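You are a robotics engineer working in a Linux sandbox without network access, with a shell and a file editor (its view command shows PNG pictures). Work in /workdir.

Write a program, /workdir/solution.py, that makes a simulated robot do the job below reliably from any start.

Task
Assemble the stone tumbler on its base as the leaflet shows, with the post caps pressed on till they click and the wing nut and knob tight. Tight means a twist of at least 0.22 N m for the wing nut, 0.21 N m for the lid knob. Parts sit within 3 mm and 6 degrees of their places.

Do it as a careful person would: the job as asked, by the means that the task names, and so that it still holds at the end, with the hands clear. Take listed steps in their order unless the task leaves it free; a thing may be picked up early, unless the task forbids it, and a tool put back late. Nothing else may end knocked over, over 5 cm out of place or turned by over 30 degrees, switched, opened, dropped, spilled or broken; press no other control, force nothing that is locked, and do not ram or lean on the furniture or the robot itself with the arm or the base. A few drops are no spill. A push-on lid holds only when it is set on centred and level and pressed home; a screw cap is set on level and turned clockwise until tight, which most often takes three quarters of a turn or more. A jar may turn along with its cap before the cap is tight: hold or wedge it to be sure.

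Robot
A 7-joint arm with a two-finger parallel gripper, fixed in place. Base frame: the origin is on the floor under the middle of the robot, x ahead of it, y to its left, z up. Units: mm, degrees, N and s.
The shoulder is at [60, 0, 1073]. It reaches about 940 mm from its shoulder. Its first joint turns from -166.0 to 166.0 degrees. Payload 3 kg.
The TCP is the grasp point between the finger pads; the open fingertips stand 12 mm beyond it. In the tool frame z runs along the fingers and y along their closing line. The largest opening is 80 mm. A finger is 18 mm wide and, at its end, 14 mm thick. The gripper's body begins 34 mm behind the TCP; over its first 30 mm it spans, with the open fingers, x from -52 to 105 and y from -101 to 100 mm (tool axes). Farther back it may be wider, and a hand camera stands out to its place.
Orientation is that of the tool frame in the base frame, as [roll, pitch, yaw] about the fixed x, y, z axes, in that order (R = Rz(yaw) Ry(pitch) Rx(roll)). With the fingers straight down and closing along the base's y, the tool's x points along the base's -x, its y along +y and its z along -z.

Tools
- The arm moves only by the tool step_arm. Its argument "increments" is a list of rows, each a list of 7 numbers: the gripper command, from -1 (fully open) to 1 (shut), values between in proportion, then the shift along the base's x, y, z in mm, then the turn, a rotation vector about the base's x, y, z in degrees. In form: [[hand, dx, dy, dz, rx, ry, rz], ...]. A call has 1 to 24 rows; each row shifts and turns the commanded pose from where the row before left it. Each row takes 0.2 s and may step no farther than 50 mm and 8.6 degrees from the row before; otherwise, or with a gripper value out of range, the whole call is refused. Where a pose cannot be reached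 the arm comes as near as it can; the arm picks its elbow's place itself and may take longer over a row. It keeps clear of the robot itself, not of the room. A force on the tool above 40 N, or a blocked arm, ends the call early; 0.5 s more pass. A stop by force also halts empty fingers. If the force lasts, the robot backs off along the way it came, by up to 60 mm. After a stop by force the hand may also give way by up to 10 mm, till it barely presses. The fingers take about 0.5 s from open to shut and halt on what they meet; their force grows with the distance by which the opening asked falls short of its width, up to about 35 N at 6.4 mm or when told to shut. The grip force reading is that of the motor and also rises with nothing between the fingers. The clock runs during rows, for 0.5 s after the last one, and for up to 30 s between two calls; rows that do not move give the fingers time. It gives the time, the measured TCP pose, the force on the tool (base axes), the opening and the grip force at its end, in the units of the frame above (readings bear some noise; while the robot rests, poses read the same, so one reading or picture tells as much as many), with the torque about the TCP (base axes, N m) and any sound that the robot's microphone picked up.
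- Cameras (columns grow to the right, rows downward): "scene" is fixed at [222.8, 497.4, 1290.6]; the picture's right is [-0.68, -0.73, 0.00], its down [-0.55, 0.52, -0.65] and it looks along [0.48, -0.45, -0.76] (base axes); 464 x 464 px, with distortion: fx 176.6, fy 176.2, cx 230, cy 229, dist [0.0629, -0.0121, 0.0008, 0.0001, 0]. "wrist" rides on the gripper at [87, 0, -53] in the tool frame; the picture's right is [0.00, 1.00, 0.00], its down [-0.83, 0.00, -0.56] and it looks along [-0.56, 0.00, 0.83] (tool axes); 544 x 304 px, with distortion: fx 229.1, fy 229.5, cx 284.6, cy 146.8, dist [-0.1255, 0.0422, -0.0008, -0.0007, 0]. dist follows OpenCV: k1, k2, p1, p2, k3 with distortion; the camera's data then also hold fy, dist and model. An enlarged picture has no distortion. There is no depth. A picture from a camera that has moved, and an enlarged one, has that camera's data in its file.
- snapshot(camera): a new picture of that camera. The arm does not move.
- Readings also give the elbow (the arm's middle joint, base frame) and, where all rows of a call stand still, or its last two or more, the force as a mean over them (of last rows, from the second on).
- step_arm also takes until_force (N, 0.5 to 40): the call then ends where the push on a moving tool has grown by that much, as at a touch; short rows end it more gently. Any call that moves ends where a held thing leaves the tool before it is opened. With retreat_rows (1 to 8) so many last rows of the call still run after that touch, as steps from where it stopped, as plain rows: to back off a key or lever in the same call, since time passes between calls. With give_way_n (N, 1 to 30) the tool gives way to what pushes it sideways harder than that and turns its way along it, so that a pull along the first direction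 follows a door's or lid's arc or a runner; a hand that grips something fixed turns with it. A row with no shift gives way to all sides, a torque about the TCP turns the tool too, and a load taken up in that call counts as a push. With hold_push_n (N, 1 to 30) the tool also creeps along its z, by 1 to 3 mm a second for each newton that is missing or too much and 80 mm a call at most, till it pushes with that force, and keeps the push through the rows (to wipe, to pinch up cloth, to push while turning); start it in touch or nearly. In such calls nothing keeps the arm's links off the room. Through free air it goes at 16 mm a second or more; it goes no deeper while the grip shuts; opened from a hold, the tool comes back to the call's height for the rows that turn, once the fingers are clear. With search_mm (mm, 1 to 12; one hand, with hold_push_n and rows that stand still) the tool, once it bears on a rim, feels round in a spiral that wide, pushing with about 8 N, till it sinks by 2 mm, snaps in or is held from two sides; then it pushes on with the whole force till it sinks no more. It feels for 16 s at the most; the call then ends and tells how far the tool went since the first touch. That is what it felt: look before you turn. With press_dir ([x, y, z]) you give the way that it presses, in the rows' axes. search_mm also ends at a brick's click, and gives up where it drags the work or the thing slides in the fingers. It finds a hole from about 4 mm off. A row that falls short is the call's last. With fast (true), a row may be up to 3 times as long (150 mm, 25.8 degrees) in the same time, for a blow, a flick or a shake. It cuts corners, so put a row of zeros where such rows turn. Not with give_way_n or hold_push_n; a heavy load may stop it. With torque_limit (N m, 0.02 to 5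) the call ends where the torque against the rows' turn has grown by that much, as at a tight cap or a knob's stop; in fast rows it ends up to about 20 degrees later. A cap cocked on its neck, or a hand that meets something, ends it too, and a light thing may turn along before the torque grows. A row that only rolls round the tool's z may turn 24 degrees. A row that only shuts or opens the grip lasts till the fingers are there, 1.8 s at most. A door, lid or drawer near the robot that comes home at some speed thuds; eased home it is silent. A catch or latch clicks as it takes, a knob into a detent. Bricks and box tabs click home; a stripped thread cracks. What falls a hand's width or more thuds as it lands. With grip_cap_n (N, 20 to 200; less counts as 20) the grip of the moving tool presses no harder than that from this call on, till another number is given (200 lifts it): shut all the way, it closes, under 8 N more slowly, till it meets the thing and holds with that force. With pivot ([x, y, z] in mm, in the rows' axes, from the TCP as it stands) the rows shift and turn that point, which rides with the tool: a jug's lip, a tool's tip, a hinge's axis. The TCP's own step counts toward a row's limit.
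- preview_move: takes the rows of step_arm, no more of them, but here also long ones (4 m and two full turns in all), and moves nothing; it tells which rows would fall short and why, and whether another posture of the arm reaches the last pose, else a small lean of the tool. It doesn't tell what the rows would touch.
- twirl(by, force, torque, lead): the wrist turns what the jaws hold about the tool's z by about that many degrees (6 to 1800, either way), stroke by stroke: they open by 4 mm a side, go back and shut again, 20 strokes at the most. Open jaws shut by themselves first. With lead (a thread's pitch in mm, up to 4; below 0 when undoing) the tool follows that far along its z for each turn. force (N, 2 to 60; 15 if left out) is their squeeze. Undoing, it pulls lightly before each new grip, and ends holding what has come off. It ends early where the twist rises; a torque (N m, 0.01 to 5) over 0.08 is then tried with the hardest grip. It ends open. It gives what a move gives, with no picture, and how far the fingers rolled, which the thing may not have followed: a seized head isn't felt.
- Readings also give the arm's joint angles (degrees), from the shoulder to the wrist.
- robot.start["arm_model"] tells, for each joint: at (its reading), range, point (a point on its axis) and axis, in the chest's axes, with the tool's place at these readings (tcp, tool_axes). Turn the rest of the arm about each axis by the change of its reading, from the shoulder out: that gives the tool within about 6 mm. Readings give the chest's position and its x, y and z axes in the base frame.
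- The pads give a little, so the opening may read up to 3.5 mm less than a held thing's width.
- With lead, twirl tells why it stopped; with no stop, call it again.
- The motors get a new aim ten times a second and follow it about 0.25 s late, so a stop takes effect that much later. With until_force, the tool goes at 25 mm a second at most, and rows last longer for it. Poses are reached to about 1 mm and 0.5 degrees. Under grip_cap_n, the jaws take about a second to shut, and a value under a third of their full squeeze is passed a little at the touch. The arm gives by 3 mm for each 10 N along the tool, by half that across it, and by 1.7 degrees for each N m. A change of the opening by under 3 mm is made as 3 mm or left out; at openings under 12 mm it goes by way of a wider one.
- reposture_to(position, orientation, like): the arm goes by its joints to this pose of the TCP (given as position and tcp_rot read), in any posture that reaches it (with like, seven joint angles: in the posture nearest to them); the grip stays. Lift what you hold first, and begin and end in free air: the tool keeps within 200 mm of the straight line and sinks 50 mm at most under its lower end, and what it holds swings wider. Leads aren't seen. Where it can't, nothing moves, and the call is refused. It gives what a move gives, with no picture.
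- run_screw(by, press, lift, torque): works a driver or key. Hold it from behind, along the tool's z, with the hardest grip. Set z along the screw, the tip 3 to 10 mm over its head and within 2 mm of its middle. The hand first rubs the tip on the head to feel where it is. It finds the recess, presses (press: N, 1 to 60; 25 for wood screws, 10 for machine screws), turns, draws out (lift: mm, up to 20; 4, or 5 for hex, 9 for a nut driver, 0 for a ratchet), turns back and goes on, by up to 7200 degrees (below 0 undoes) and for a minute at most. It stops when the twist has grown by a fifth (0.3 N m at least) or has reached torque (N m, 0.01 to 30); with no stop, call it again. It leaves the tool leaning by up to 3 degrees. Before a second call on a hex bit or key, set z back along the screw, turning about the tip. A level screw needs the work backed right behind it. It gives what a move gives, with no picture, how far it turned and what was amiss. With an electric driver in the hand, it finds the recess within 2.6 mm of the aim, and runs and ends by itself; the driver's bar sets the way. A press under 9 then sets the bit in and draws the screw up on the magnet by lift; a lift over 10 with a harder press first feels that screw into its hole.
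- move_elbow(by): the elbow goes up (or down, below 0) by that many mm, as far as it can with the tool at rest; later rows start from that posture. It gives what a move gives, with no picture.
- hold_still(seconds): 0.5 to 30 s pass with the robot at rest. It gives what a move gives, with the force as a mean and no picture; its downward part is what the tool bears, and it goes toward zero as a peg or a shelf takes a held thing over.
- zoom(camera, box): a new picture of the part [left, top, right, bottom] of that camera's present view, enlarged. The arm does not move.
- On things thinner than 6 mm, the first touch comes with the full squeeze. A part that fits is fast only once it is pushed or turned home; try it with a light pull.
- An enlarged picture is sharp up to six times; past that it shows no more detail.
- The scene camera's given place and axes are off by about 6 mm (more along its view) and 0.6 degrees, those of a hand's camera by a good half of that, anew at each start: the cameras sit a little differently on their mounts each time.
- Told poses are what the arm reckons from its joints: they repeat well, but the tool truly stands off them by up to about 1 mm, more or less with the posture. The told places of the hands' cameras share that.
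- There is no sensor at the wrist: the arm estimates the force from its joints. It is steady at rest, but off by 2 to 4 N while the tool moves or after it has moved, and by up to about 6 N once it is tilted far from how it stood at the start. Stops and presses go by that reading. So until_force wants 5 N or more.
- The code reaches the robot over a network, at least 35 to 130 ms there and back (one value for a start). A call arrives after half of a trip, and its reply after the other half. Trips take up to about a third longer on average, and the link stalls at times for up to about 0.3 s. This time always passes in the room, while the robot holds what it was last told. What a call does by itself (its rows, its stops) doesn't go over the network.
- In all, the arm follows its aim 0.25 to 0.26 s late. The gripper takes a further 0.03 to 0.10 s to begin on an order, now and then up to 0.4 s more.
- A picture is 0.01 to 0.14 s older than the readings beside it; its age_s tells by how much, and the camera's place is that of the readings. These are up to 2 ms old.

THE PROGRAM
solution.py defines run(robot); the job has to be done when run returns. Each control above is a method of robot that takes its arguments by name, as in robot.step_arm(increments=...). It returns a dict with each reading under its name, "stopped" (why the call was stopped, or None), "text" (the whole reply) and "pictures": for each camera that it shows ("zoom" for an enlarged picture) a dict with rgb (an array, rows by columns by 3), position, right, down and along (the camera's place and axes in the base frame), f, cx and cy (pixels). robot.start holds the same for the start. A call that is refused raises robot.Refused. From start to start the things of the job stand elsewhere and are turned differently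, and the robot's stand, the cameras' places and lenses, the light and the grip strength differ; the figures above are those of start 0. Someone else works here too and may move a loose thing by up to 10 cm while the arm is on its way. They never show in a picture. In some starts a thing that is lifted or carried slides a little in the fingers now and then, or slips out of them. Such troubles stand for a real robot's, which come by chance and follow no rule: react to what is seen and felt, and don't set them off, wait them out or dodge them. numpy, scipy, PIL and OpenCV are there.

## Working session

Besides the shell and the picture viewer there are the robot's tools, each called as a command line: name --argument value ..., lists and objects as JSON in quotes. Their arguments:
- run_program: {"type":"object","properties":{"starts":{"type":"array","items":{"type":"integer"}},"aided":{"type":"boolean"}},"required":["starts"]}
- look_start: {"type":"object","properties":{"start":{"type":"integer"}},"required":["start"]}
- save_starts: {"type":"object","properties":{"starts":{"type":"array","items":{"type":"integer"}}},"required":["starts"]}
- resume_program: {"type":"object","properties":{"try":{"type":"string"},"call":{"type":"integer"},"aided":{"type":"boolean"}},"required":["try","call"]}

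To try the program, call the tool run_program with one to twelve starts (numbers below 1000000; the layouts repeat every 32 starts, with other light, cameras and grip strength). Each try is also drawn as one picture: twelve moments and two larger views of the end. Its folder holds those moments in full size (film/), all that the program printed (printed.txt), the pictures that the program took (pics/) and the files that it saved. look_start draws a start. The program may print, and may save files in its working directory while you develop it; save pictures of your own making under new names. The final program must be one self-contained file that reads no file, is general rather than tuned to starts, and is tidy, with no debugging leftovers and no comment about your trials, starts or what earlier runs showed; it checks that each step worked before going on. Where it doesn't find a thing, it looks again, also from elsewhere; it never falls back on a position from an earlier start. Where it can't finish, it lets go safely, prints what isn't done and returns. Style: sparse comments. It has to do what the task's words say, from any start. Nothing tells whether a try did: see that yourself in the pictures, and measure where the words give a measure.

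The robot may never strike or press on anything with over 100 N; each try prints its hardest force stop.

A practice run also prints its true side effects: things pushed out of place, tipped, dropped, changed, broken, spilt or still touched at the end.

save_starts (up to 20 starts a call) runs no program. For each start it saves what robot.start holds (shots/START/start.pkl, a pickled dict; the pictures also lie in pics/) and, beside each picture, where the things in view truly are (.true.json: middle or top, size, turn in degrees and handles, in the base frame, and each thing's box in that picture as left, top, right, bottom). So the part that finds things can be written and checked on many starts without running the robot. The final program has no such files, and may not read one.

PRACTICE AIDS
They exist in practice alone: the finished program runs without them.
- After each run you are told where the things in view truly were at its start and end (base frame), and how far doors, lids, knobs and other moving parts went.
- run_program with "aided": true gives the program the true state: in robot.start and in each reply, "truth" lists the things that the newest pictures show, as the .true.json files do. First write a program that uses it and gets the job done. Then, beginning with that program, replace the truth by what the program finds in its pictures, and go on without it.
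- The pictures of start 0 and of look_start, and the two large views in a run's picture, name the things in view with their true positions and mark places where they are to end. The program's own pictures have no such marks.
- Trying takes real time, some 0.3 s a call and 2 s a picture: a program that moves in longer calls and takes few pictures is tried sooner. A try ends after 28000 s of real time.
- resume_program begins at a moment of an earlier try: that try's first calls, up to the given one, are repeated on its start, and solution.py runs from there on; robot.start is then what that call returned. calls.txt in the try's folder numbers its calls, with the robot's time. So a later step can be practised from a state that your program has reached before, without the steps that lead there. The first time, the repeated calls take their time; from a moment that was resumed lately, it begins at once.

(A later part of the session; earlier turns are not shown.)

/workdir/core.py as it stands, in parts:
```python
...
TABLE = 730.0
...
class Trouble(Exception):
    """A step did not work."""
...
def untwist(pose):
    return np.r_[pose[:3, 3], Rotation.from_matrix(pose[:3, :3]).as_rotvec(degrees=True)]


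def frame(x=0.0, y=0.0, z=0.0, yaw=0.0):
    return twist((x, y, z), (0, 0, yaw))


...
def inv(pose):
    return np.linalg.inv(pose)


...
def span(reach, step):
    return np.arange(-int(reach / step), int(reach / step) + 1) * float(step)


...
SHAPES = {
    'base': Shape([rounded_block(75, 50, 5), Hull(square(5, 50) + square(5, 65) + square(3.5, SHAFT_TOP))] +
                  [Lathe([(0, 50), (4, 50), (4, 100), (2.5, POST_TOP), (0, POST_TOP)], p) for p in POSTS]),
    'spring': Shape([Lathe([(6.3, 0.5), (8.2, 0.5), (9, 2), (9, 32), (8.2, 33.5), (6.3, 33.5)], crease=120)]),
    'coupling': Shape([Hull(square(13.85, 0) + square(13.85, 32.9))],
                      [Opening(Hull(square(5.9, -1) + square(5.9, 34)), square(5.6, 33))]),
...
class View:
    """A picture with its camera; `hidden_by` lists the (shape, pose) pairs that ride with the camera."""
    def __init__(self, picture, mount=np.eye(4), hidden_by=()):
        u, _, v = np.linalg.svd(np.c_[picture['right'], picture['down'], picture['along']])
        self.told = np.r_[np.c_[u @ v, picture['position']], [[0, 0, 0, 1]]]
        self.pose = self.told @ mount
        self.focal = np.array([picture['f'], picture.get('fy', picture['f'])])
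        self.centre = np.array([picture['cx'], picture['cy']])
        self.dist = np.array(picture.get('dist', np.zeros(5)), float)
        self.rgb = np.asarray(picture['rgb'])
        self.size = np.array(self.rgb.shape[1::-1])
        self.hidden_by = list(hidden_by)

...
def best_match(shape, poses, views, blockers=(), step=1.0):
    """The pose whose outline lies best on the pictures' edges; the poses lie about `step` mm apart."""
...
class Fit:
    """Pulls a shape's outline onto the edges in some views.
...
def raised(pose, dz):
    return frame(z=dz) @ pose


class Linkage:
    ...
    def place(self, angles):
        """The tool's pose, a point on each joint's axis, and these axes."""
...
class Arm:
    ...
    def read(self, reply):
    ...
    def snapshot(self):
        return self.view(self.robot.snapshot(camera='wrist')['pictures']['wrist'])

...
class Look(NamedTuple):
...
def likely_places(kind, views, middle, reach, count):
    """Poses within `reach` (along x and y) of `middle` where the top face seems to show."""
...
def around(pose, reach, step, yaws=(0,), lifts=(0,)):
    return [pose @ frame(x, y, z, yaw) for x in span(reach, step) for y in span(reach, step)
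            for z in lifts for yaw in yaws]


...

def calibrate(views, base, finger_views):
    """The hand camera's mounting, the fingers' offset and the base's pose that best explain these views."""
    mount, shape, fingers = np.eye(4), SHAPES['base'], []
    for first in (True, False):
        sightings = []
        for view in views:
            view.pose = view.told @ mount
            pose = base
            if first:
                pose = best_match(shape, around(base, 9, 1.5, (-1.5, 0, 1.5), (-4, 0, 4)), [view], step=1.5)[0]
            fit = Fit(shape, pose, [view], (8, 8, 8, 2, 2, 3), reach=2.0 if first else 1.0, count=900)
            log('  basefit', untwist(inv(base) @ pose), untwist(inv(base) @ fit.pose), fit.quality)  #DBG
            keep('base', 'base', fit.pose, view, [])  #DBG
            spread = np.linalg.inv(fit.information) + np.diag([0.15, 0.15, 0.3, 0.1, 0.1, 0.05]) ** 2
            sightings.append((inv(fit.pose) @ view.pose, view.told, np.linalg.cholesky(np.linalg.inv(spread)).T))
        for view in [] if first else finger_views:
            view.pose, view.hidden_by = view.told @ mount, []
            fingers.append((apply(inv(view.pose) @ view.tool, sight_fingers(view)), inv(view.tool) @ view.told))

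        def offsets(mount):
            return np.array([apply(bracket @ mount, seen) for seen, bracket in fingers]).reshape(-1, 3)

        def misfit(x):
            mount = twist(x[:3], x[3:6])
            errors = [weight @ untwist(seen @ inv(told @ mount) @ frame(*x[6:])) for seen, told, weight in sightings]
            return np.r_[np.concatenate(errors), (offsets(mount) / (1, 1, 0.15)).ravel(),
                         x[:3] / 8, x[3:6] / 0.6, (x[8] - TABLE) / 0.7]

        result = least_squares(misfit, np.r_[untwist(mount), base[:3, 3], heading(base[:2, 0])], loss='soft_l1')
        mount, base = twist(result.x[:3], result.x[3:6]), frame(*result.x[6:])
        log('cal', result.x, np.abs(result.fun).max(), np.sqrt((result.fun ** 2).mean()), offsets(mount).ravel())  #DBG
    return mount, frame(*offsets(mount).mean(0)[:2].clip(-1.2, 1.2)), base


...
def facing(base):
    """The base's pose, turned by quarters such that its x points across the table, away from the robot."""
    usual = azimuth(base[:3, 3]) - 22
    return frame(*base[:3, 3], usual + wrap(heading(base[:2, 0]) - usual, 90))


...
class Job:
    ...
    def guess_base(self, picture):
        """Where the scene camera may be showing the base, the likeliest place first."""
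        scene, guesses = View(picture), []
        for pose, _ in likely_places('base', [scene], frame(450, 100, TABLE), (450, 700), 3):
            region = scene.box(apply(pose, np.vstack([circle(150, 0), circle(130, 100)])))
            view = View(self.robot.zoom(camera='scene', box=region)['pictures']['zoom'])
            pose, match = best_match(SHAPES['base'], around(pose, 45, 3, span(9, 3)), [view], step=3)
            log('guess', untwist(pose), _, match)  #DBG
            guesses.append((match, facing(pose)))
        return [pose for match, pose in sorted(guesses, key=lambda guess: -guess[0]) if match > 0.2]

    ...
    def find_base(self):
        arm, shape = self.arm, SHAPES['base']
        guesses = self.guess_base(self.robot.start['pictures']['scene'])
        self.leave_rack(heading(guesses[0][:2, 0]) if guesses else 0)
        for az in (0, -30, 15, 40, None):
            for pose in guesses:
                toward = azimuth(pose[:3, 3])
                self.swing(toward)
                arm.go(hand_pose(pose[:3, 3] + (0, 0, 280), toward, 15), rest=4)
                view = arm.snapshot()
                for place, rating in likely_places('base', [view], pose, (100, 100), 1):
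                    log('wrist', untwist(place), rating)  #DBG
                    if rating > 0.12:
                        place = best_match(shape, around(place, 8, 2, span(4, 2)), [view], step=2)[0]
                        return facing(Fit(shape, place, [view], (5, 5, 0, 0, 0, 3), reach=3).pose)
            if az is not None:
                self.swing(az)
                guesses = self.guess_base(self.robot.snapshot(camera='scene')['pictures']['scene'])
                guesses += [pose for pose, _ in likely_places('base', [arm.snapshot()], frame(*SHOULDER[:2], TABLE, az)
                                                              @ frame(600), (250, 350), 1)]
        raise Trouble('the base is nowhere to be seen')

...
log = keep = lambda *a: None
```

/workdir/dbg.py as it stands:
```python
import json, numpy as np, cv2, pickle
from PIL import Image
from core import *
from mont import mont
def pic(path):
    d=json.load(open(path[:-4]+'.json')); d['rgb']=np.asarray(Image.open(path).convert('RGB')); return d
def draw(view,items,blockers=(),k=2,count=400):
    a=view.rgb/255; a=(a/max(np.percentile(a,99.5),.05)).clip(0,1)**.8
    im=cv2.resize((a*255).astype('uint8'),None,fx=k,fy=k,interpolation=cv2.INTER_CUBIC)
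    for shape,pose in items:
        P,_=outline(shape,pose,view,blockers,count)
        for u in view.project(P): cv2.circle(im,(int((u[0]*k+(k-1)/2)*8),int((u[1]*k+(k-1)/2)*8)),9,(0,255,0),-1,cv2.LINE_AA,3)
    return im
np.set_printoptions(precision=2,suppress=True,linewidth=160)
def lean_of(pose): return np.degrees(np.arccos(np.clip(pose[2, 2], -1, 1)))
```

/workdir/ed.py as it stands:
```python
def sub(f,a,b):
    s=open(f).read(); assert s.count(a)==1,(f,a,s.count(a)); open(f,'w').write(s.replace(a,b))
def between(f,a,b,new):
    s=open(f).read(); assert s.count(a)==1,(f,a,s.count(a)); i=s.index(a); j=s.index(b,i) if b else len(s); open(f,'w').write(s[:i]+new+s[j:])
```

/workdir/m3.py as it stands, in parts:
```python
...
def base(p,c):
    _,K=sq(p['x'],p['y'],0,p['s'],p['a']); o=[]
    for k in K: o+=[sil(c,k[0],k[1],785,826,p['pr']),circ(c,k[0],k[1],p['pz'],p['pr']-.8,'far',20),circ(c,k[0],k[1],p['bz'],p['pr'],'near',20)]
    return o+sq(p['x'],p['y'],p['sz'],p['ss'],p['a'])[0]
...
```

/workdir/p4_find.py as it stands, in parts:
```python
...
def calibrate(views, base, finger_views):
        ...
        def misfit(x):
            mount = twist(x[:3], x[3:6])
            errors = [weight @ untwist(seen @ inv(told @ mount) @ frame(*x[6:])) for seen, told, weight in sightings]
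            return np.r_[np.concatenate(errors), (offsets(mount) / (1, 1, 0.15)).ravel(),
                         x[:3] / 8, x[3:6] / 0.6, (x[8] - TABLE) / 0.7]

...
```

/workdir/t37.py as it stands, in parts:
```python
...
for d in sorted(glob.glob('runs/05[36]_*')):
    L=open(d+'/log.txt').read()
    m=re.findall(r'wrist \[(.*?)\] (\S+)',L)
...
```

View /workdir/v.png

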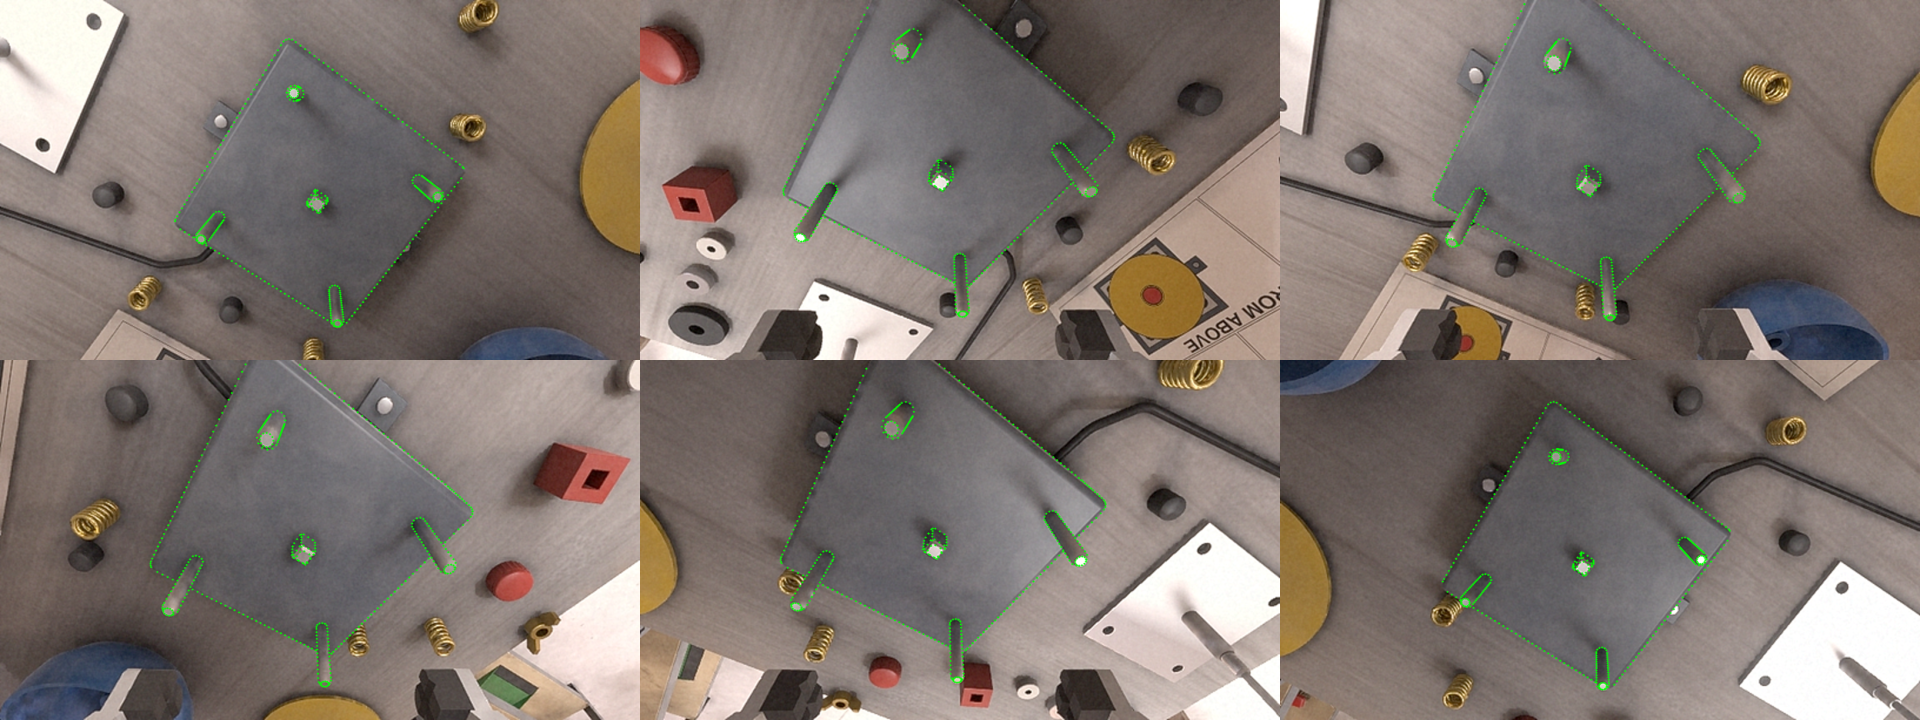

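```bash
cd /workdir; python3 - <<'E'
from ed import *
between('p4_find.py',"def calibrate(views, base, finger_views):","        for view in [] if first else finger_views:",'''def calibrate(views, base, finger_views):
    """The hand camera's mounting, the fingers' offset and the base's pose that best explain these views."""
    shape, fingers, nearby = SHAPES['base'], [], around(base, 16, 2, span(3, 1.5))

    def matches(mount):
        for view in views:
            view.pose = view.told @ mount
        return [best_match(shape, nearby, [view], step=2) for view in views]

    mount = max((frame(z=z) for z in span(24, 3)), key=lambda mount: sum(score for _, score in matches(mount)))
    poses = [pose for pose, _ in matches(mount)]
    for first in (True, False):
        sightings = []
        for view, pose in zip(views, poses):
            view.pose = view.told @ mount
            fit = Fit(shape, pose if first else base, [view], (8, 8, 8, 2, 2, 3), reach=2 if first else 1, count=900)
            log('  basefit', untwist(inv(base) @ fit.pose), fit.quality)  #DBG
            spread = np.linalg.inv(fit.information) + np.diag([0.15, 0.15, 0.3, 0.1, 0.1, 0.05]) ** 2
            sightings.append((inv(fit.pose) @ view.pose, view.told, np.linalg.cholesky(np.linalg.inv(spread)).T))
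''')
sub('p4_find.py',"x[:3] / 8, x[3:6] / 0.6","x[:3] / (8, 8, 14), x[3:6] / 0.6")
sub('p4_find.py',"    return mount, frame(*offsets(mount)","""    if np.mean(result.fun ** 2) > 4:
        raise Trouble('the pictures of the base do not agree')
    return mount, frame(*offsets(mount)""")
between('p6_job.py',"                view = arm.snapshot()\n                for place, rating","            if az is not None:",'''                view = arm.snapshot()
                places = [p for z in (-12, 0, 12) for p in likely_places('base', [view], raised(pose, z), (100, 100), 1)]
                pose, rating = max(places, key=lambda place: place[1], default=(pose, 0))
                log('wrist', untwist(pose), rating)  #DBG
                if rating > 0.13:
                    pose = best_match(shape, around(pose, 8, 2, span(4, 2), span(6, 3)), [view], step=2)[0]
                    return facing(pose)
''')
sub('p6_job.py',"if match > 0.2]","if match > 0.25]")
sub('p6_job.py',"return frame(*base[:3, 3], usual + wrap","return frame(*base[:2, 3], TABLE, usual + wrap")
E
sh build.sh; awk 'length>120' final.py; cat > t39.py <<'E'
from dbg import *
import core, glob, re, time
core.log=lambda *a: print(*a) if a[0]=='cal' else None
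from scipy.spatial.transform import Rotation as Ro
for d in sorted(glob.glob('runs/0[2-5]*')):
    try: L=open(d+'/log.txt').read()
    except: continue
    m=re.findall(r'^cal \[(.*?)\]',L,re.M)
    if not m: continue
    x=np.array(m[-1].split(),float)
    zs=sorted(glob.glob(d+'/pics/*_zoom.png')); zs=[p for f in zs[:30] if (p:=pic(f))['rgb'].shape[1]!=p['rgb'].shape[0] and abs(p['position'][2]-1040)<120 and np.hypot(*(p['position'][:2]-x[6:8]))<160][:6]
    if len(zs)<6: print(d,'few',len(zs)); continue
    print(d,'\nold',x); t=time.time()
    rng=np.random.default_rng(0)
    try: calibrate([View(p) for p in zs],frame(*x[6:8]+rng.normal(0,3,2),730,x[9]+rng.normal(0,1)),[])
    except Exception as e: print(repr(e))
E
timeout 570 python3 t39.py 2>&1 | grep -v -i "warn\|ret = \|return _m" | cut -c1-130
```

```text
        """The rack stands to the left, short of the table; a shift ahead and to the right clears it from either side."""
                places = [p for z in (-12, 0, 12) for p in likely_places('base', [view], raised(pose, z), (100, 100), 1)]
  return mount, frame(*offsets(mount).mean(0)[:2].clip(-1.2, 1.2)), base
runs/031_start13 
old [  5.21   0.4   -1.16  -0.46   0.18  -0.3  648.67 275.12 731.06   0.09]
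cal [  5.19  -0.38  -0.25  -0.52   0.18  -0.28 648.69 275.12 730.01   0.06] 2.6518719314343313 1.086372692335691 []
cal [  5.19  -0.39  -0.25  -0.52   0.18  -0.28 648.69 275.12 730.01   0.06] 2.6469602439922975 1.0860087568192687 []
runs/031_start5 
old [  2.37   2.13   8.81  -0.27  -0.05   0.32 599.03 225.64 730.48  -0.04]
cal [  2.3    0.87  10.59  -0.32  -0.01   0.24 599.07 225.65 728.46   0.05] 3.6167837243274916 1.2193041429525724 []
cal [  2.29   0.87  10.61  -0.32  -0.01   0.24 599.07 225.66 728.45   0.05] 3.631308282745569 1.2217414727477924 []
runs/032_start5 
old [  2.26   1.94   8.75  -0.32  -0.01   0.34 599.06 225.7  730.48  -0.03]
cal [  2.25   1.27   9.71  -0.34   0.     0.28 599.11 225.7  729.41   0.03] 2.988569888095838 1.1886343101330894 []
cal [  2.25   1.26   9.72  -0.34   0.01   0.28 599.11 225.7  729.41   0.03] 3.0177950513904532 1.192725293194497 []
runs/033_start13 
old [  5.24   0.51  -1.11  -0.45   0.17  -0.29 648.67 275.16 731.05   0.09]
cal [  5.19  -0.29  -0.17  -0.51   0.18  -0.29 648.69 275.16 729.97   0.08] 2.779669520633039 1.0730908652134081 []
cal [  5.19  -0.3   -0.16  -0.51   0.18  -0.29 648.69 275.15 729.97   0.08] 2.762913475535659 1.0704083945874767 []
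runs/036_start13 
old [  5.22   0.41  -1.16  -0.47   0.19  -0.37 648.79 275.13 731.06   0.15]
cal [  5.22  -0.35  -0.27  -0.52   0.17  -0.33 648.79 275.15 730.05   0.11] 3.5759758953686602 1.0818232445348395 []
cal [  5.22  -0.35  -0.27  -0.52   0.17  -0.33 648.79 275.14 730.04   0.11] 3.56905671502289 1.0805822546872512 []
runs/037_start0 
old [  1.69   3.21  -3.52   0.28  -0.02  -0.05 597.71 223.98 729.88  -0.15]
cal [  1.67   3.1   -3.47   0.26  -0.02  -0.05 597.71 223.98 729.81  -0.16] 3.5578763196248238 0.8370201257645022 []
cal [  1.67   3.11  -3.48   0.26  -0.02  -0.04 597.71 223.98 729.81  -0.16] 3.5425619995563395 0.8368074128659161 []
runs/038_start3 
old [  -0.41   -0.83    1.48   -0.56   -0.04    0.26  688.17 -157.62  730.78  -45.02]
cal [  -0.55   -2.7     3.96   -0.63    0.03    0.13  688.17 -157.59  727.9   -44.87] 3.0007189688974125 0.8741637014510903 []
cal [  -0.55   -2.71    3.96   -0.63    0.03    0.13  688.18 -157.59  727.89  -44.87] 3.010871912059494 0.8750602347145705 []
runs/039_start9 
old [  3.52  -0.39   7.17   0.22   0.37  -0.52 334.46 582.28 729.55  45.1 ]
cal [  3.51  -0.3    7.17   0.23   0.37  -0.51 334.46 582.28 729.57  45.09] 1.718797327513021 0.6649740925950584 []
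cal [  3.51  -0.3    7.17   0.23   0.37  -0.52 334.46 582.28 729.57  45.09] 1.7225008191190492 0.6650976412037293 []
runs/042_start14 
old [ -0.7   -3.98  -1.36   0.11   0.18  -0.15 499.12 325.25 730.78   0.3 ]
cal [ -0.68  -4.96  -0.42   0.02   0.18  -0.15 499.12 325.25 729.69   0.3 ] 1.8266864282281627 0.7428532497526468 []
cal [ -0.68  -4.97  -0.42   0.02   0.18  -0.15 499.11 325.25 729.69   0.3 ] 1.8226217187052793 0.7431862115184777 []
runs/043_start15 
old [  0.74   4.97   2.73   0.07  -0.02   0.08 698.24 125.63 730.73   0.02]
cal [  0.73   3.76   4.39   0.04  -0.01   0.03 698.26 125.63 728.8    0.07] 1.7153191567826656 0.6342609505383958 []
cal [  0.73   3.76   4.39   0.04  -0.01   0.04 698.26 125.63 728.79   0.06] 1.7221132240696795 0.6356251984749746 []
runs/047_start1 
old [  -0.97   -1.85   -2.99   -0.04   -0.06    0.41  652.68 -191.91  730.35  -45.22]
cal [  -0.95   -2.17   -2.63   -0.06   -0.06    0.38  652.67 -191.91  729.93  -45.18] 1.3517747301962844 0.5704120122728464 []
cal [  -0.95   -2.18   -2.62   -0.06   -0.06    0.38  652.67 -191.91  729.93  -45.19] 1.3421165038839598 0.5692621526603862 []
runs/050_start47 
old [ -0.35   1.57   0.17   0.23  -0.     0.22 697.93 124.66 731.03  -0.14]
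cal [ -0.39   0.78   1.19   0.18   0.01   0.22 697.89 124.67 729.87  -0.13] 1.764086296579741 0.5575127328331928 []
cal [ -0.4    0.78   1.19   0.18   0.01   0.22 697.89 124.67 729.87  -0.14] 1.7712722872264175 0.5580027235232415 []
runs/052_start35 
old [   0.83   -0.03   -5.6     0.05    0.27   -0.33  687.9  -157.02  730.06  -44.87]
cal [   0.76   -0.41   -5.01    0.04    0.28   -0.32  687.88 -157.01  729.44  -44.88] 2.204842384028995 0.9100148244354398 []
cal [   0.76   -0.41   -5.01    0.04    0.28   -0.32  687.88 -157.01  729.43  -44.87] 2.1837062705246977 0.9125016449395817 []
runs/057_start39 
old [  1.99   4.64 -12.49   0.07   0.59  -1.3  598.43 374.17 735.1    1.26]
cal [  3.     3.17 -11.93  -0.31   0.23   0.16 598.55 374.34 728.88  -0.09] 4.372496990976455 0.9198071258564838 []
cal [  3.     3.17 -11.93  -0.31   0.23   0.16 598.55 374.33 728.88  -0.09] 4.381937126401233 0.9191384971412043 []
```

```bash
cd /workdir; python3 - <<'E'
from ed import *
sub('p4_find.py',"x[3:6] / 0.6, (x[8] - TABLE) / 0.7]","x[3:6] / 0.6, (x[8] - TABLE) / (0.05 if first else 0.7)]")
sub('p6_job.py',"The rack stands to the left, short of the table; a shift ahead and to the right clears it from either side.","The rack stands to the left, short of the table; a shift ahead and right clears it from either side.")
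sub('p6_job.py',"""                places = [p for z in (-12, 0, 12) for p in likely_places('base', [view], raised(pose, z), (100, 100), 1)]
""","""                places = sum((likely_places('base', [view], raised(pose, z), (100, 100), 1) for z in (-12, 0, 12)), [])
""")
E
sh build.sh; awk 'length>120' final.py; printf "import sys; sys.path.insert(0,'/workdir')\nfrom devrun import run\n" > solution.py; cat p5_plan.py
```

```text
# ---------------------------------------------------------------- room for the hand

CABLE = np.array([(75, -40, 25), (128, -68, 6), (172, -237, 6), (292, -267, 6)], float)
FIXTURES = Shape([box((-13, 13), (-98, 98), (0, 9)),
                  *(Hull([p + d for p in pair for d in square(3, 0) + square(3, -6)])
                    for pair in zip(CABLE, CABLE[1:])),
                  Hull([(u, v, z) for v in (-130, 480) for u, z in ((195, 0), (195, 4), (380, 215), (384, 215))])])
RACK_CORNER = np.array([-398.0, 210.0])
SHELF_POST = Shape([box(RACK_CORNER[0] - np.array([52, 0]), RACK_CORNER[1] + np.array([0, 52]), (100, 600))])
HAND = Shape([Hull([(sx * x, sy * y, z) for sx in (1, -1) for sy in (1, -1) for x, y, z in
                    ((18, 102, -34.3), (21, 102, -60), (18, 102, -98), (33, 36, -88), (33, 36, -104))]),
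              Lathe([(0, 0), (45, 0), (45, 70), (0, 70)], at=(0, 0, -175)),
              box((-53, -18), (-17, 17), (-87, -45)),
              Hull([(92 + x, y, -64 + z) for x, z in ((0, 18), (18, 0), (0, -18), (-18, 0)) for y in (-16, 16)]),
              Hull([(x, y, z + dz) for x, z in ((30, -95), (85, -72)) for y in (-12, 12) for dz in (-7, 7)])])
MARGINS = (2, 4, 7, 12)
CRAMP = np.array([np.inf, 7.0, 2.5, 0.7, 0.0])


def posture(tools):
    """With the elbow straight up: the last joint's place, where the two before it cross, and the way to the elbow."""
    z = tools[:, :3, 2]
    last = tools[:, :3, 3] - FLANGE * z
    wrist = last + 88 * unit(SHOULDER - last)
    for _ in range(3):
        back, far = unit(SHOULDER - wrist), np.linalg.norm(SHOULDER - wrist, axis=1, keepdims=True)
        angle = np.arccos(np.clip((LOWER_ARM ** 2 - UPPER_ARM ** 2 + far ** 2) / (2 * LOWER_ARM * far), -1, 1)) + 0.21
        forearm = np.cos(angle) * back + np.sin(angle) * unit((0, 0, 1) - back * back[:, 2:])
        square = forearm - z * (forearm * z).sum(1, keepdims=True)
        wrist = last + 88 * unit(square * np.sign((square * back).sum(1, keepdims=True)))
    return last, wrist, forearm


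def strain(tools):
    """A cost that grows toward the limits of the arm's reach and of its last joint, and toward a straight wrist."""
    last, wrist, forearm = posture(tools)
    stretch, side = np.linalg.norm(wrist - SHOULDER, axis=1), unit(wrist - last)
    bend = np.degrees(np.arctan2((forearm * side).sum(1), -(forearm * tools[:, :3, 2]).sum(1)))
    roll = np.abs(wrap(heading(np.einsum('ni,nij->nj', side, tools[:, :3, :2])) - np.mean(YAW_RANGE)))
    cost = ((np.maximum(stretch - 660, 0) / 28) ** 2 + (np.maximum(310 - stretch, 0) / 45) ** 2
            + (np.clip(20 - bend, 0, 24) / 12) ** 2 + (roll / 170) ** 4)
    return np.where((stretch < 712) & (stretch > 215) & (roll < np.ptp(YAW_RANGE) / 2), cost, np.inf)


@cache
def hand_points(gap):
    """The underside of the hand; the body's points lie 3 mm outside it."""
    body, fingers = HAND.skin(6), finger_shape(gap).skin(5)
    body, fingers = (p[~shape.contains(p + (0, 0, 4))] for p, shape in ((body, HAND), (fingers, finger_shape(gap))))
    points = np.vstack([body + (0, 0, 3), fingers])
    return np.float32(points[np.unique(np.round(points / 2.5), axis=0, return_index=True)[1]].T)


class Terrain:
    """The heights of these (shape, pose) pairs, as a hand that comes straight down meets them."""

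    def __init__(self, things, near, rise=0.0):
        self.corner, self.size, self.rise = np.r_[np.round(near[:2, 3]) - 250.5, 0], 500, rise
        points = np.vstack([apply(pose, shape.skin(2.5)) for shape, pose in things])
        heights = np.full(self.size ** 2, TABLE - 2, np.float32)
        np.maximum.at(heights, self.cells(*(points - self.corner).T[:2]), np.float32(points[:, 2]))
        discs = [cv2.getStructuringElement(cv2.MORPH_ELLIPSE, (2 * margin + 1,) * 2) for margin in MARGINS]
        self.maps = [cv2.dilate(heights.reshape(self.size, -1), disc).ravel() for disc in discs]
        self.tall = KDTree(points[points[:, 2] > TABLE + 45][::7], 32, balanced_tree=False)

    def cells(self, x, y):
        return x.clip(0, self.size - 1).astype(np.int32) * self.size + y.clip(0, self.size - 1).astype(np.int32)

    def shortfalls(self, tools, gap):
        """How far each pose would have to rise to keep each of the margins."""
        x, y, z = (np.float32(tools[:, i, :3]) @ hand_points(round(gap)) + np.float32(tools[:, i, 3:] - self.corner[i])
                   for i in range(3))
        cells = self.cells(x, y)
        return np.array([(heights.take(cells) - z).max(1) for heights in self.maps]).T

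    def link_cost(self, tools):
        last, wrist, forearm = posture(tools)
        left = unit(np.cross(tools[:, :3, 2], wrist - last))
        centres = np.array([(last + wrist) / 2, *(wrist + back * forearm + aside * left for back, aside in FOREARM)])
        room = self.tall.query(centres, distance_upper_bound=LINK_RADIUS + 25)[0].min(0) - LINK_RADIUS
        return np.where(room > 0, (np.maximum(25 - room, 0) / 12) ** 2, np.inf)

    def rate(self, tools, gap, slack=0.0):
        """Costs, infinite for poses that are out of reach or would touch, and by how much each has to be raised."""
        cost = np.maximum(strain(tools), strain(raised(tools, self.rise))) + self.link_cost(tools)
        possible, lift = np.isfinite(cost), np.zeros(len(tools))
        if possible.any():
            short = self.shortfalls(tools[possible], gap)
            lift[possible] = np.clip(short[:, 2], 0, slack)
            cost[possible] += CRAMP[(short <= lift[possible, None]).sum(1)]
        return cost + lift / 40, lift


# ---------------------------------------------------------------- the parts, and ways to hold them

ROD_TIP_HEIGHT = 84.3 + ROD_TOP


class Seat(NamedTuple):
    """Where a part goes. Heights count from the table: its underside, and the top of what it goes onto.

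    It may be let go up to `slide` above that, and can then catch at `snag`.
    A fallen part is set down with the hand at `tilt`.
    """
    kind: str
    z: float
    guide: float = ROD_TIP_HEIGHT
    at: tuple = (0, 0)
    slide: float = 0.0
    tilt: float = None
    snag: float = 0.0


STEPS = [[Seat('spring', 50, POST_TOP, at) for at in POSTS] + [Seat('coupling', 50, SHAFT_TOP)],
         [Seat('platform', 84.3, POST_TOP)],
         [Seat('cap', 89, POST_TOP, at) for at in POSTS],
         [Seat('cushion', 88.6, slide=90, snag=41)], [Seat('bowl', 98.8)],
         [Seat('spacer', 139, slide=40, snag=11)], [Seat('nut', 154.5, slide=24)],
         [Seat('lid', 168)], [Seat('washer', 196)], [Seat('knob', 210)]]


class Hold(NamedTuple):
    """The pads meet the part at `level`, `depth` beyond the TCP; the fingertips stay above `floor`."""
    width: float
    level: float
    depth: float = 8.0
    cost: float = 0.0
    yaws: tuple = tuple(range(0, 360, 10))
    floor: float = 0.0
    aside: float = 0.0
    best_tilt: float = 0.0
    tilt_cost: float = 1.0

    @property
    def opening(self):
        return max(self.width + 9, 20)

    def tool(self, tilt, side=0.0):
        tool = hand_pose((0, side, self.level), 0, tilt) @ frame(z=-self.depth)
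        return raised(tool, max(self.floor + 2 - apply(tool, FINGERTIPS)[:, 2].min(), 0))

    @cache
    def ways(self):
        """The tool's poses in the part's frame (tilts by yaws) and the tilts' costs."""
        ways = list(product(TILTS, {self.aside, -self.aside}))
        return (np.array([TURNS @ self.tool(tilt, side) for tilt, side in ways]),
                np.array([self.cost + self.tilt_cost * ((tilt - self.best_tilt) / 16) ** 2 for tilt, _ in ways]))


FINGERTIPS = [(10, 0, 12.2), (-10, 0, 12.2)]
ROLLS = {(45, -30): 0, (-30, 45): 1, (37, -30): 3, (-21, 47): 4}
TILTS = (-30, -20, -12, -6, 0, 6, 12, 18, 25, 32, 40)
YAWS = np.arange(0, 360, 10)
TURNS = np.array([frame(yaw=yaw) for yaw in YAWS])
FLATS = (0, 90, 180, 270)
BESIDE_WINGS = tuple((side + d) % 360 for side in (0, 180) for d in range(-30, 31, 10))
HOLDS = {
    'spring': [Hold(18, 25, 3, tilt_cost=0.5), Hold(18, 32, 3, 1.5, tilt_cost=0.5)],
    'coupling': [Hold(27.7, 25, 3, 0, FLATS, tilt_cost=0.5), Hold(27.7, 31, 5, 1.5, FLATS, tilt_cost=0.5)],
    'platform': [Hold(5.6, 102, 3, tilt_cost=0.5)],
    'cap': [Hold(17.5, 11, 5), Hold(17.5, 16, 5, 1.5), Hold(17.5, 17, 8, 5)],
    'cushion': [Hold(54, 5), Hold(54, 9, cost=4)],
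    'bowl': [Hold(4, 64, 3, aside=71.6, best_tilt=30, tilt_cost=0.2)],
    'spacer': [Hold(27.5, 5), Hold(27.5, 9, cost=4)],
    'nut': [Hold(19, 6, yaws=BESIDE_WINGS), Hold(19, 11, 8, 4, BESIDE_WINGS), Hold(43, 10, 5, 6, (90, 270))],
    'lid': [Hold(35.6, 16, floor=10), Hold(35.6, 24, cost=3)],
    'washer': [Hold(23.5, 5), Hold(23.5, 9, cost=4)],
    'knob': [Hold(30.8, 6), Hold(30.8, 12, cost=4)],
    'lying nut': [Hold(43, 9.6, yaws=(0, 180))],
    'upturned nut': [Hold(19, 13, yaws=BESIDE_WINGS), Hold(43, 9, 5, 3, (90, 270))],
}
HOLDS.update({f'upturned {kind}': HOLDS[kind] for kind in ('cap', 'knob')})
HOLDS.update({f'lying {kind}': [Hold(width, level * across, 8, cost + extra, yaws, tilt_cost=0.4)
                                for width, yaws, cost in ((across, (0, 180), 0), (length, (90, 270), 2))
                                for level, extra in ((0.5, 0), (0.75, 3))]
              for kind, across, length in (('spring', 18, 33.5), ('coupling', 27.7, 33), ('cap', 17.5, 20),
                                           ('spacer', 27.5, 10), ('washer', 23.5, 10), ('knob', 30.8, 18))})
AWKWARD = 7.0


def fitting_turns(seat):
    """Indices of the yaws at which the part goes onto its seat."""
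    return np.flatnonzero(YAWS % (90 if seat.guide and LOOKS[seat.kind].period == 90 else 10) == 0)


class Part:
    """`form` is the kind, with 'lying' or 'upturned' before it if the part has fallen over."""

    def __init__(self, form, pose):
        self.form, self.kind, self.pose, self.shape = form, form.split()[-1], pose, SHAPES[form]
        self.size, self.height = np.hypot(*self.shape.skin(6)[:, :2].T).max(), self.shape.skin(6)[:, 2].max()
        self.barred, self.moves, self.seat = [], 0, None
        self.fast, self.fallen = self.kind not in ('cap', 'nut', 'knob'), form != self.kind

    def shunned(self, tools):
        """Extra costs for coming at the part in a way that has failed before."""
        return sum(6 * (np.abs(tools[:, :3, :3] - tool[:3, :3]).max((1, 2)) < 0.4) for tool in self.barred)

    def bounds(self, pose, margin):
        return apply(pose, np.vstack([circle(self.size + margin, z) for z in (-margin / 2, self.height + margin / 2)]))


class Grasp(NamedTuple):
    cost: float
    part: Part = None
    hold: Hold = None
    tool: np.ndarray = None
    seat: Seat = None


def cheapest(grasps):
    return min(grasps, key=lambda grasp: grasp.cost, default=Grasp(np.inf))


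class Bench:
    """What stands where, and what the hand can do there."""

    def __init__(self, base):
        self.base = self.rod = base
        self.loose, self.fitted = [], []
        self.steps = [list(step) for step in STEPS]
        self.shelf = Terrain([(SHELF_POST, base)], base)

    def strain(self, tools):
        """Costs of poses above the table's things."""
        return strain(tools) + self.shelf.link_cost(tools)

    def room(self):
        """A function that tells how near balls of the arm come to the tall parts or, with 15 mm to spare, the rack."""
        points = np.vstack([apply(pose, shape.skin(6)) for shape, pose in self.solids(self.parts())])
        tall = KDTree(points[points[:, 2] > TABLE + 70], 32, balanced_tree=False)

        def nearest(balls):
            offsets = (apply(inv(self.base), balls)[:, :2] - RACK_CORNER) * (1, -1)
            rack = np.linalg.norm(np.maximum(offsets, 0), axis=1).min() - 15
            return min(rack, tall.query(balls, distance_upper_bound=100)[0].min()) - LINK_RADIUS

        return nearest

    def target(self, seat):
        return (self.base if seat.guide <= POST_TOP else self.rod) @ frame(*seat.at, seat.z)

    def parts(self, *without):
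        return [part for part in self.fitted + self.loose if part not in without]

    def solids(self, parts):
        return [(SHAPES['base'], self.base)] + [(part.shape, part.pose) for part in parts]

    def terrain(self, near, parts):
        return Terrain(self.solids(parts) + [(FIXTURES, self.base), (SHELF_POST, self.base)], near,
                       self.ceiling(parts) + 22 - near[2, 3])

    def ceiling(self, parts):
        return max(apply(pose, shape.skin(6))[:, 2].max() for shape, pose in self.solids(parts))

    def rate_seat(self, seat, tools, gap, parts):
        """Costs and lifts for letting go at the seat, with the tool at these poses in the seat's frame."""
        tools = self.target(seat) @ tools
        cost, lift = self.terrain(self.target(seat), parts).rate(tools, gap, seat.slide)
        return cost + strain(raised(tools, seat.guide - seat.z + 20)), lift

    def grasp(self, part, parts, seats=()):
        """The cheapest way to take the part from among `parts`, such that it can go to one of the seats."""
        best, terrain = Grasp(np.inf, part), self.terrain(part.pose, parts)
        for hold in HOLDS[part.form]:
            tools, own = hold.ways()
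            allowed, useful = np.isin(YAWS, hold.yaws), own < best.cost
            if not useful.any():
                continue
            tools, cost = tools[useful], np.full((useful.sum(), len(YAWS)), np.inf)
            takes = (part.pose @ tools[:, allowed]).reshape(-1, 4, 4)
            taking = terrain.rate(takes, hold.opening)[0] + part.shunned(takes)
            cost[:, allowed] = own[useful, None] + taking.reshape(len(tools), -1)
            for seat in seats or [None]:
                useful = cost.min(1) < best.cost
                if seat and seat.guide and seat.kind == 'knob':
                    useful &= tools[:, 0, 2, 2] < -0.999
                if not useful.any():
                    break
                total = cost[useful]
                if seat:
                    placing = self.rate_seat(seat, tools[useful].reshape(-1, 4, 4), hold.opening, parts)[0]
                    placing = placing.reshape(total.shape)
                    total = total + np.min([np.roll(placing, k, 1) for k in fitting_turns(seat)], 0)
                tool = tools[useful].reshape(-1, 4, 4)[total.argmin()]
                best = cheapest([best, Grasp(total.min(), part, hold, tool, seat)])
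        return best

    def righting(self, part):
        """A grasp that rolls a fallen part toward upright by tilting the hand."""
        parts, period, options = self.parts(part), LOOKS[part.form].period or 10, []
        hold = Hold(43 if part.kind == 'nut' else HOLDS[part.kind][0].width, part.height / 2, 0, floor=0.5)
        terrain, spots = self.terrain(part.pose, parts), list(self.free_spots(part))[:4]
        for (first, last), own in ROLLS.items():
            tools = TURNS[(YAWS + 180 * (last > first)) % period == 0] @ hold.tool(first)
            taking = own + terrain.rate(part.pose @ tools, hold.opening)[0] + part.shunned(part.pose @ tools)
            for rank, spot in enumerate(spots if np.isfinite(taking.min()) else []):
                placing = self.rate_seat(spot, TURNS @ hold.tool(last), hold.opening, parts)[0].min() + rank / 2
                seat = spot._replace(tilt=last)
                options.append(Grasp(taking.min() + placing, part, hold, tools[taking.argmin()], seat))
        return cheapest(options)

    def foreseen(self, part):
        """The cost of fitting this part as the last of its step."""
        seats = [seat for step in self.steps for seat in step]
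        step = next(step for step in self.steps if part.kind in [seat.kind for seat in step])
        own = next(seat for seat in step if seat.kind == part.kind)
        done = [seat for seat in seats[:seats.index(step[-1]) + 1] if seat != own]
        waiting = [p for p in self.loose if p is not part and p.kind not in [seat.kind for seat in done]]
        return self.grasp(part, self.fitted + [Part(s.kind, self.target(s)) for s in done] + waiting, [own]).cost

    def next_grasp(self):
        """What to take next: a part for its seat, or one that has to go to a free spot on the table first."""
        for part in self.loose:
            if part.fallen:
                grasp = self.righting(part)
                if grasp.cost > AWKWARD + 5 * part.moves and (clearing := self.clearing(part)).cost < grasp.cost - 4:
                    return clearing
                if np.isfinite(grasp.cost):
                    return grasp
        step = self.steps[0]
        due = [part for part in self.loose if part.form in [seat.kind for seat in step]]
        if not due:
            raise Trouble(f'no {step[0].kind} is to be had')
        if step[0].kind in ('platform', 'bowl'):
            for part in self.loose:
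                if part not in due and apart(part.pose, self.base) < 260 and (later := self.foreseen(part)) > AWKWARD:
                    clearing = self.clearing(part)
                    if clearing.cost < later - 2:
                        return clearing
        options = []
        for part in due:
            now = self.grasp(part, self.parts(part), [seat for seat in step if seat.kind == part.kind])
            later = self.foreseen(part) if len(due) > 1 and now.cost > 1 else now.cost
            if min(now.cost, later) > 2 * AWKWARD and (clearing := self.clearing(part)).cost < min(now.cost, later) - 4:
                return clearing
            options.append((now.cost - 0.9 * min(later, 30), now))
        best = min(options, key=lambda option: option[0])[1]
        best = best if np.isfinite(best.cost) else self.clearing(best.part)
        if np.isinf(best.cost):
            raise Trouble(f'there is no room to grip the {step[0].kind}')
        return best

    def clearing(self, part):
        """A grasp that moves the part itself or the neighbour that is in its way."""
        options = [self.removal(part)]
        for other in self.loose:
            if options[0].cost > AWKWARD and other is not part and apart(other.pose, part.pose) < 130 + other.size:
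                if self.grasp(part, self.parts(part, other)).cost < options[0].cost - 4:
                    options.append(self.removal(other, part))
        return cheapest(options)

    def removal(self, part, blocked=None):
        """A grasp that takes the part to a free spot; the cost includes that of then taking `blocked`."""
        if part.moves >= 3 or np.isinf(self.grasp(part, self.parts(part)).cost):
            return Grasp(np.inf)
        options = []
        for seat in self.free_spots(part, blocked):
            grasp = self.grasp(part, self.parts(part), [seat])
            if blocked and np.isfinite(grasp.cost):
                freed = self.grasp(blocked, self.parts(part, blocked) + [Part(part.form, self.target(seat))])
                grasp = grasp._replace(cost=grasp.cost + freed.cost + 2)
            options.append(grasp)
            if sum(np.isfinite(option.cost) for option in options) > 2 or grasp.cost < 4:
                break
        return cheapest(options)

    def free_spots(self, part, blocked=None):
        """Places on the table that are well clear of everything, the best first."""
        inset = 70 if 'lying' in part.form else part.size
        u, v = np.meshgrid(np.arange(-220 + inset, 170, 10), np.arange(-335 + inset, 330 + part.size, 10))
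        spots = np.stack([u.ravel(), v.ravel()], 1)
        things = self.solids(self.parts(part)) + [(FIXTURES, self.base)]
        points = np.vstack([apply(inv(self.base) @ pose, shape.skin(6)) for shape, pose in things])
        room, tall = (KDTree(p[:, :2]).query(spots)[0] - part.size for p in (points, points[points[:, 2] > 45]))
        reach = np.linalg.norm(spots - apply(inv(self.base), SHOULDER)[:2], axis=1)
        merit = np.minimum(room, 45) + 0.3 * np.minimum(tall, 120) - 0.3 * np.maximum(np.abs(reach - 560) - 130, 0)
        if blocked:
            away = np.linalg.norm(spots - (inv(self.base) @ blocked.pose)[:2, 3], axis=1) - part.size
            merit += 0.5 * np.minimum(away, 120)
        merit[room < 10] = -np.inf
        for _ in range(10):
            if np.isfinite(merit.max()):
                spot = spots[merit.argmax()]
                merit[np.linalg.norm(spots - spot, axis=1) < 35] = -np.inf
                yield Seat(part.kind, 0, 0, tuple(spot))

    def note(self, part):
        """The part is now on its seat."""
        self.loose = [other for other in self.loose if other is not part]
        self.fitted.append(part)
        self.steps[0].remove(part.seat)
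        self.steps = [step for step in self.steps if step]
```

run_program --starts '[39]' --aided true

```text
start 39: the program ran to its end; ended at 1446 s after 766 calls; force stops 0; side effects: none; picture: runs/058_start39/film.png
truly, at the start (base frame, mm): drive coupling middle [471.0, 246.0, 746.0], turned 28.0 degrees; coil spring middle [438.0, 397.0, 747.0], turned 167.0 degrees; coil spring middle [720.0, 455.0, 747.0], turned -171.0 degrees; coil spring middle [749.0, 307.0, 747.0], turned -162.0 degrees; coil spring middle [498.0, 439.0, 747.0], turned -92.0 degrees; bowl platform middle [643.0, 132.0, 794.0], turned -87.0 degrees; bowl cushion middle [499.0, 67.0, 735.0], turned 162.0 degrees; tumbler bowl middle [646.0, 621.0, 767.0], turned -100.0 degrees; steel spacer middle [482.0, 133.0, 735.0], turned -2.0 degrees; bowl lid middle [424.0, 595.0, 744.0], turned -149.0 degrees; nylon washer middle [486.0, 187.0, 735.0], turned 28.0 degrees; post cap middle [721.0, 498.0, 740.0], turned 70.0 degrees; post cap middle [427.0, 129.0, 740.0], turned -106.0 degrees; post cap middle [727.0, 374.0, 740.0], turned -5.0 degrees; post cap middle [695.0, 244.0, 740.0], turned -174.0 degrees; wing nut middle [359.0, 343.0, 739.0], turned -61.0 degrees
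truly, at the end (base frame, mm): coil spring middle [549.0, 324.0, 797.0], turned -151.0 degrees; coil spring middle [650.0, 326.0, 797.0], turned -131.0 degrees; bowl platform middle [598.0, 375.0, 878.0], turned -91.0 degrees; tumbler bowl middle [598.0, 375.0, 866.0], turned -116.0 degrees; bowl lid middle [598.0, 375.0, 912.0], turned -149.0 degrees; nylon washer middle [598.0, 375.0, 931.0], turned 48.0 degrees; post cap middle [648.0, 325.0, 829.0], turned -116.0 degrees; post cap middle [548.0, 325.0, 830.0], turned -174.0 degrees; lid knob middle [598.0, 375.0, 945.0], turned 35.0 degrees
Setback: something is in the way of the fingers at the cap.
The tumbler is assembled.
```

```bash
cd /workdir; cat rep.py | head -40; python3 rep.py 058; grep -n -B14 -A8 "PRINT Setback" runs/058_start39/log.txt | cut -c1-220
```

```text
import sys,re,glob,pickle
from core import *
d=sorted(glob.glob(f'runs/{sys.argv[1]}*'))[-1]; L=open(d+'/log.txt').read().split('\n')
print(' | '.join(re.sub(r'GRASP (\S+) (\S+) tilt (\d+)\S* \S+@(\[.*\])( TABLE)? (\d+).*',lambda m:f"{m[1]} c{float(m[2]):.0f} t{m[3]}{'->T' if m[5] else ''} @{m[6]}",l) for l in L if l.startswith('GRASP')))
bad=[f'{i}:{l[:150]}' for i,l in enumerate(L) if ('   !' in l and 'snap' not in l and 'torque asked' not in l) or l.startswith(('PRINT','Trace','real')) or 'search' in l]
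print('\n'.join(bad[:25])); print('snaps',sum('   !' in l and 'snap' in l for l in L),'swings',[' '.join(l.split()[1:4]) for l in L if l.startswith('  swing')])
print('nut',[l.split()[1] for l in L if l.startswith('  nut')]); T=[l for l in L if l.startswith('    turn')]; print('\n'.join(T[-6:]))
print('slid',[l.split()[1] for l in L if l.startswith('  slid')]); print('seated',[l.split()[-1] for l in L if l.startswith('  seated')])
print('touch',[' '.join(l.split()[1:2]) for l in L if l.startswith('  touch')]); print([l for l in L if 'twirl' in l and '!' not in l])
coupling c0 t6 @79 | spring c1 t0 @133 | spring c1 t6 @175 | spring c1 t6 @206 | spring c2 t12 @243 | cap c0 t6->T @277 | cap c5 t20->T @305 | bowl c6 t32->T @356 | cap c4 t18->T @397 | platform c0 t0 @427 | cap c1 t0 @466 | cap c1 t0 @500 | cap c1 t0 @537 | cap c1 t6 @577 | cushion c2 t6 @616 | bowl c3 t40 @665 | spacer c1 t6 @716 | nut c1 t6 @757 | lid c0 t0 @1200 | washer c1 t0 @1248 | knob c0 t0 @1290
133:PRINT Setback: something is in the way of the fingers at the cap.
576:PRINT The tumbler is assembled.
577:real 2011 {'zoom': [140, 78.10000000000002], 'step_arm': [604, 1557.3000000000009], 'snapshot': [17, 11.299999999999999], 'reposture_to': [3, 5.2], 't
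snaps 4 swings ['2 0.93 0.11', '1 1.12 0.13']
nut ['154.50', '154.50', '153.50', '153.50', '153.50', '152.50', '152.50', '151.50', '150.50', '150.50', '149.50', '149.50', '149.50', '148.50']
    turn 144.39 0.03 0.09 [-3.43 -7.17 -1.06] 16.60 33.90 [-1.28 -2.37] True
    turn 132.39 0.37 0.26 [ 1.81  0.42 -2.15] 17.00 34.10 [-1.38 -2.61] False
    turn 120.39 0.34 0.30 [-0.04  0.84 -0.12] 17.00 33.40 [-1.16 -2.37] False
    turn 108.39 0.41 0.35 [-0.06  0.66 -1.07] 17.00 33.30 [-1.07 -2.13] False
    turn 96.39 0.42 0.32 [-0.99  1.1   0.29] 17.30 33.90 [-0.99 -1.92] False
    turn 84.39 0.66 0.47 [ 0.88 -0.11 -0.99] 18.20 34.70 [-0.97 -1.7 ] False
slid ['0.08', '0.16', '0.16', '2.13', '0.17', '0.05', '0.42', '0.05', '0.55', '0.04', '0.05', '0.04', '0.10', '0.18', '0.37', '0.01', '0.01', '0.22', '0.05', '0.08']
seated ['0.93', '0.84', '0.86', '0.82', '0.86', '0.61', '0.97', '0.99', '0.98', '0.95', '0.83', '0.53', '0.84', '0.62', '0.80', '0.83', '0.90']
touch ['2.60', '3.30', '4.83', '3.50', '3.00', '4.30', '4.40', '4.20', '5.70', '17.79']
['  twirl 1040.00 [599.18 373.26 950.3 ] [ 0.47  0.69 -2.12]', '  twirl 420.00 [597.52 374.84 949.5 ] [-0.35  1.25 -0.55]', "real 2011 {'zoom': [140, 78.10000000000002], 'step_arm': [604, 1557.3000000000009], 'snapshot': [17, 11.299999999999999], 'reposture_to': [3, 5.2], 'twirl': [2, 238.6]}"]
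120-  gap 17.30 [0.99 0.88 0.4 ]
121-  held [-0.    0.07  1.34  0.    0.   -0.  ] 0.61 0.56
122-   # 27 [([727.0, 375.0, 740.0], 0)]
123-  held [-0.   -0.02 -0.05  0.    0.    0.  ] 0.63 0.52
124-   # 28 [([387.0, 409.0, 763.0], 1)]
125-  slid 0.05
126-  touch 3.50 [ 1.04  0.46 -0.48]
127-  put cap@[-211.   34.] TABLE lift 0.00 at [ 0.16  0.12  0.5  -0.1   0.1  -0.21] [ 0.7  1.1 -0.4]
128-GRASP cap 5.17 tilt 20.00 cap@[-201.   94.] TABLE 305.90
129-  sight cap [-0.22  0.45 -0.  ] 0.91 0.76 0.86
130-   # 29 [([721.0, 498.0, 740.0], 0)]
131-  sight cap [-0.12 -0.68 -0.  ] 0.94 0.93 0.70
132-   # 30 [([721.0, 498.0, 740.0], 0)]
133-  crossing [ 0.68 -0.02]
134:PRINT Setback: something is in the way of the fingers at the cap.
135-found cap [387.47 408.23 -40.  ] 0.83
136-found knob [427.32 324.33  -0.  ] 0.82
137-found lid [425.07 594.08  -0.  ] 0.79
138-found cap [428.57 129.33  -0.  ] 0.79
139-found washer [486.07 185.58  -0.  ] 0.75
140-found cap [696.07 243.08  -0.  ] 0.74
141-found cap [720.87 497.27  -0.  ] 0.69
142-found cushion [499.57  65.33  -0.  ] 0.58
```

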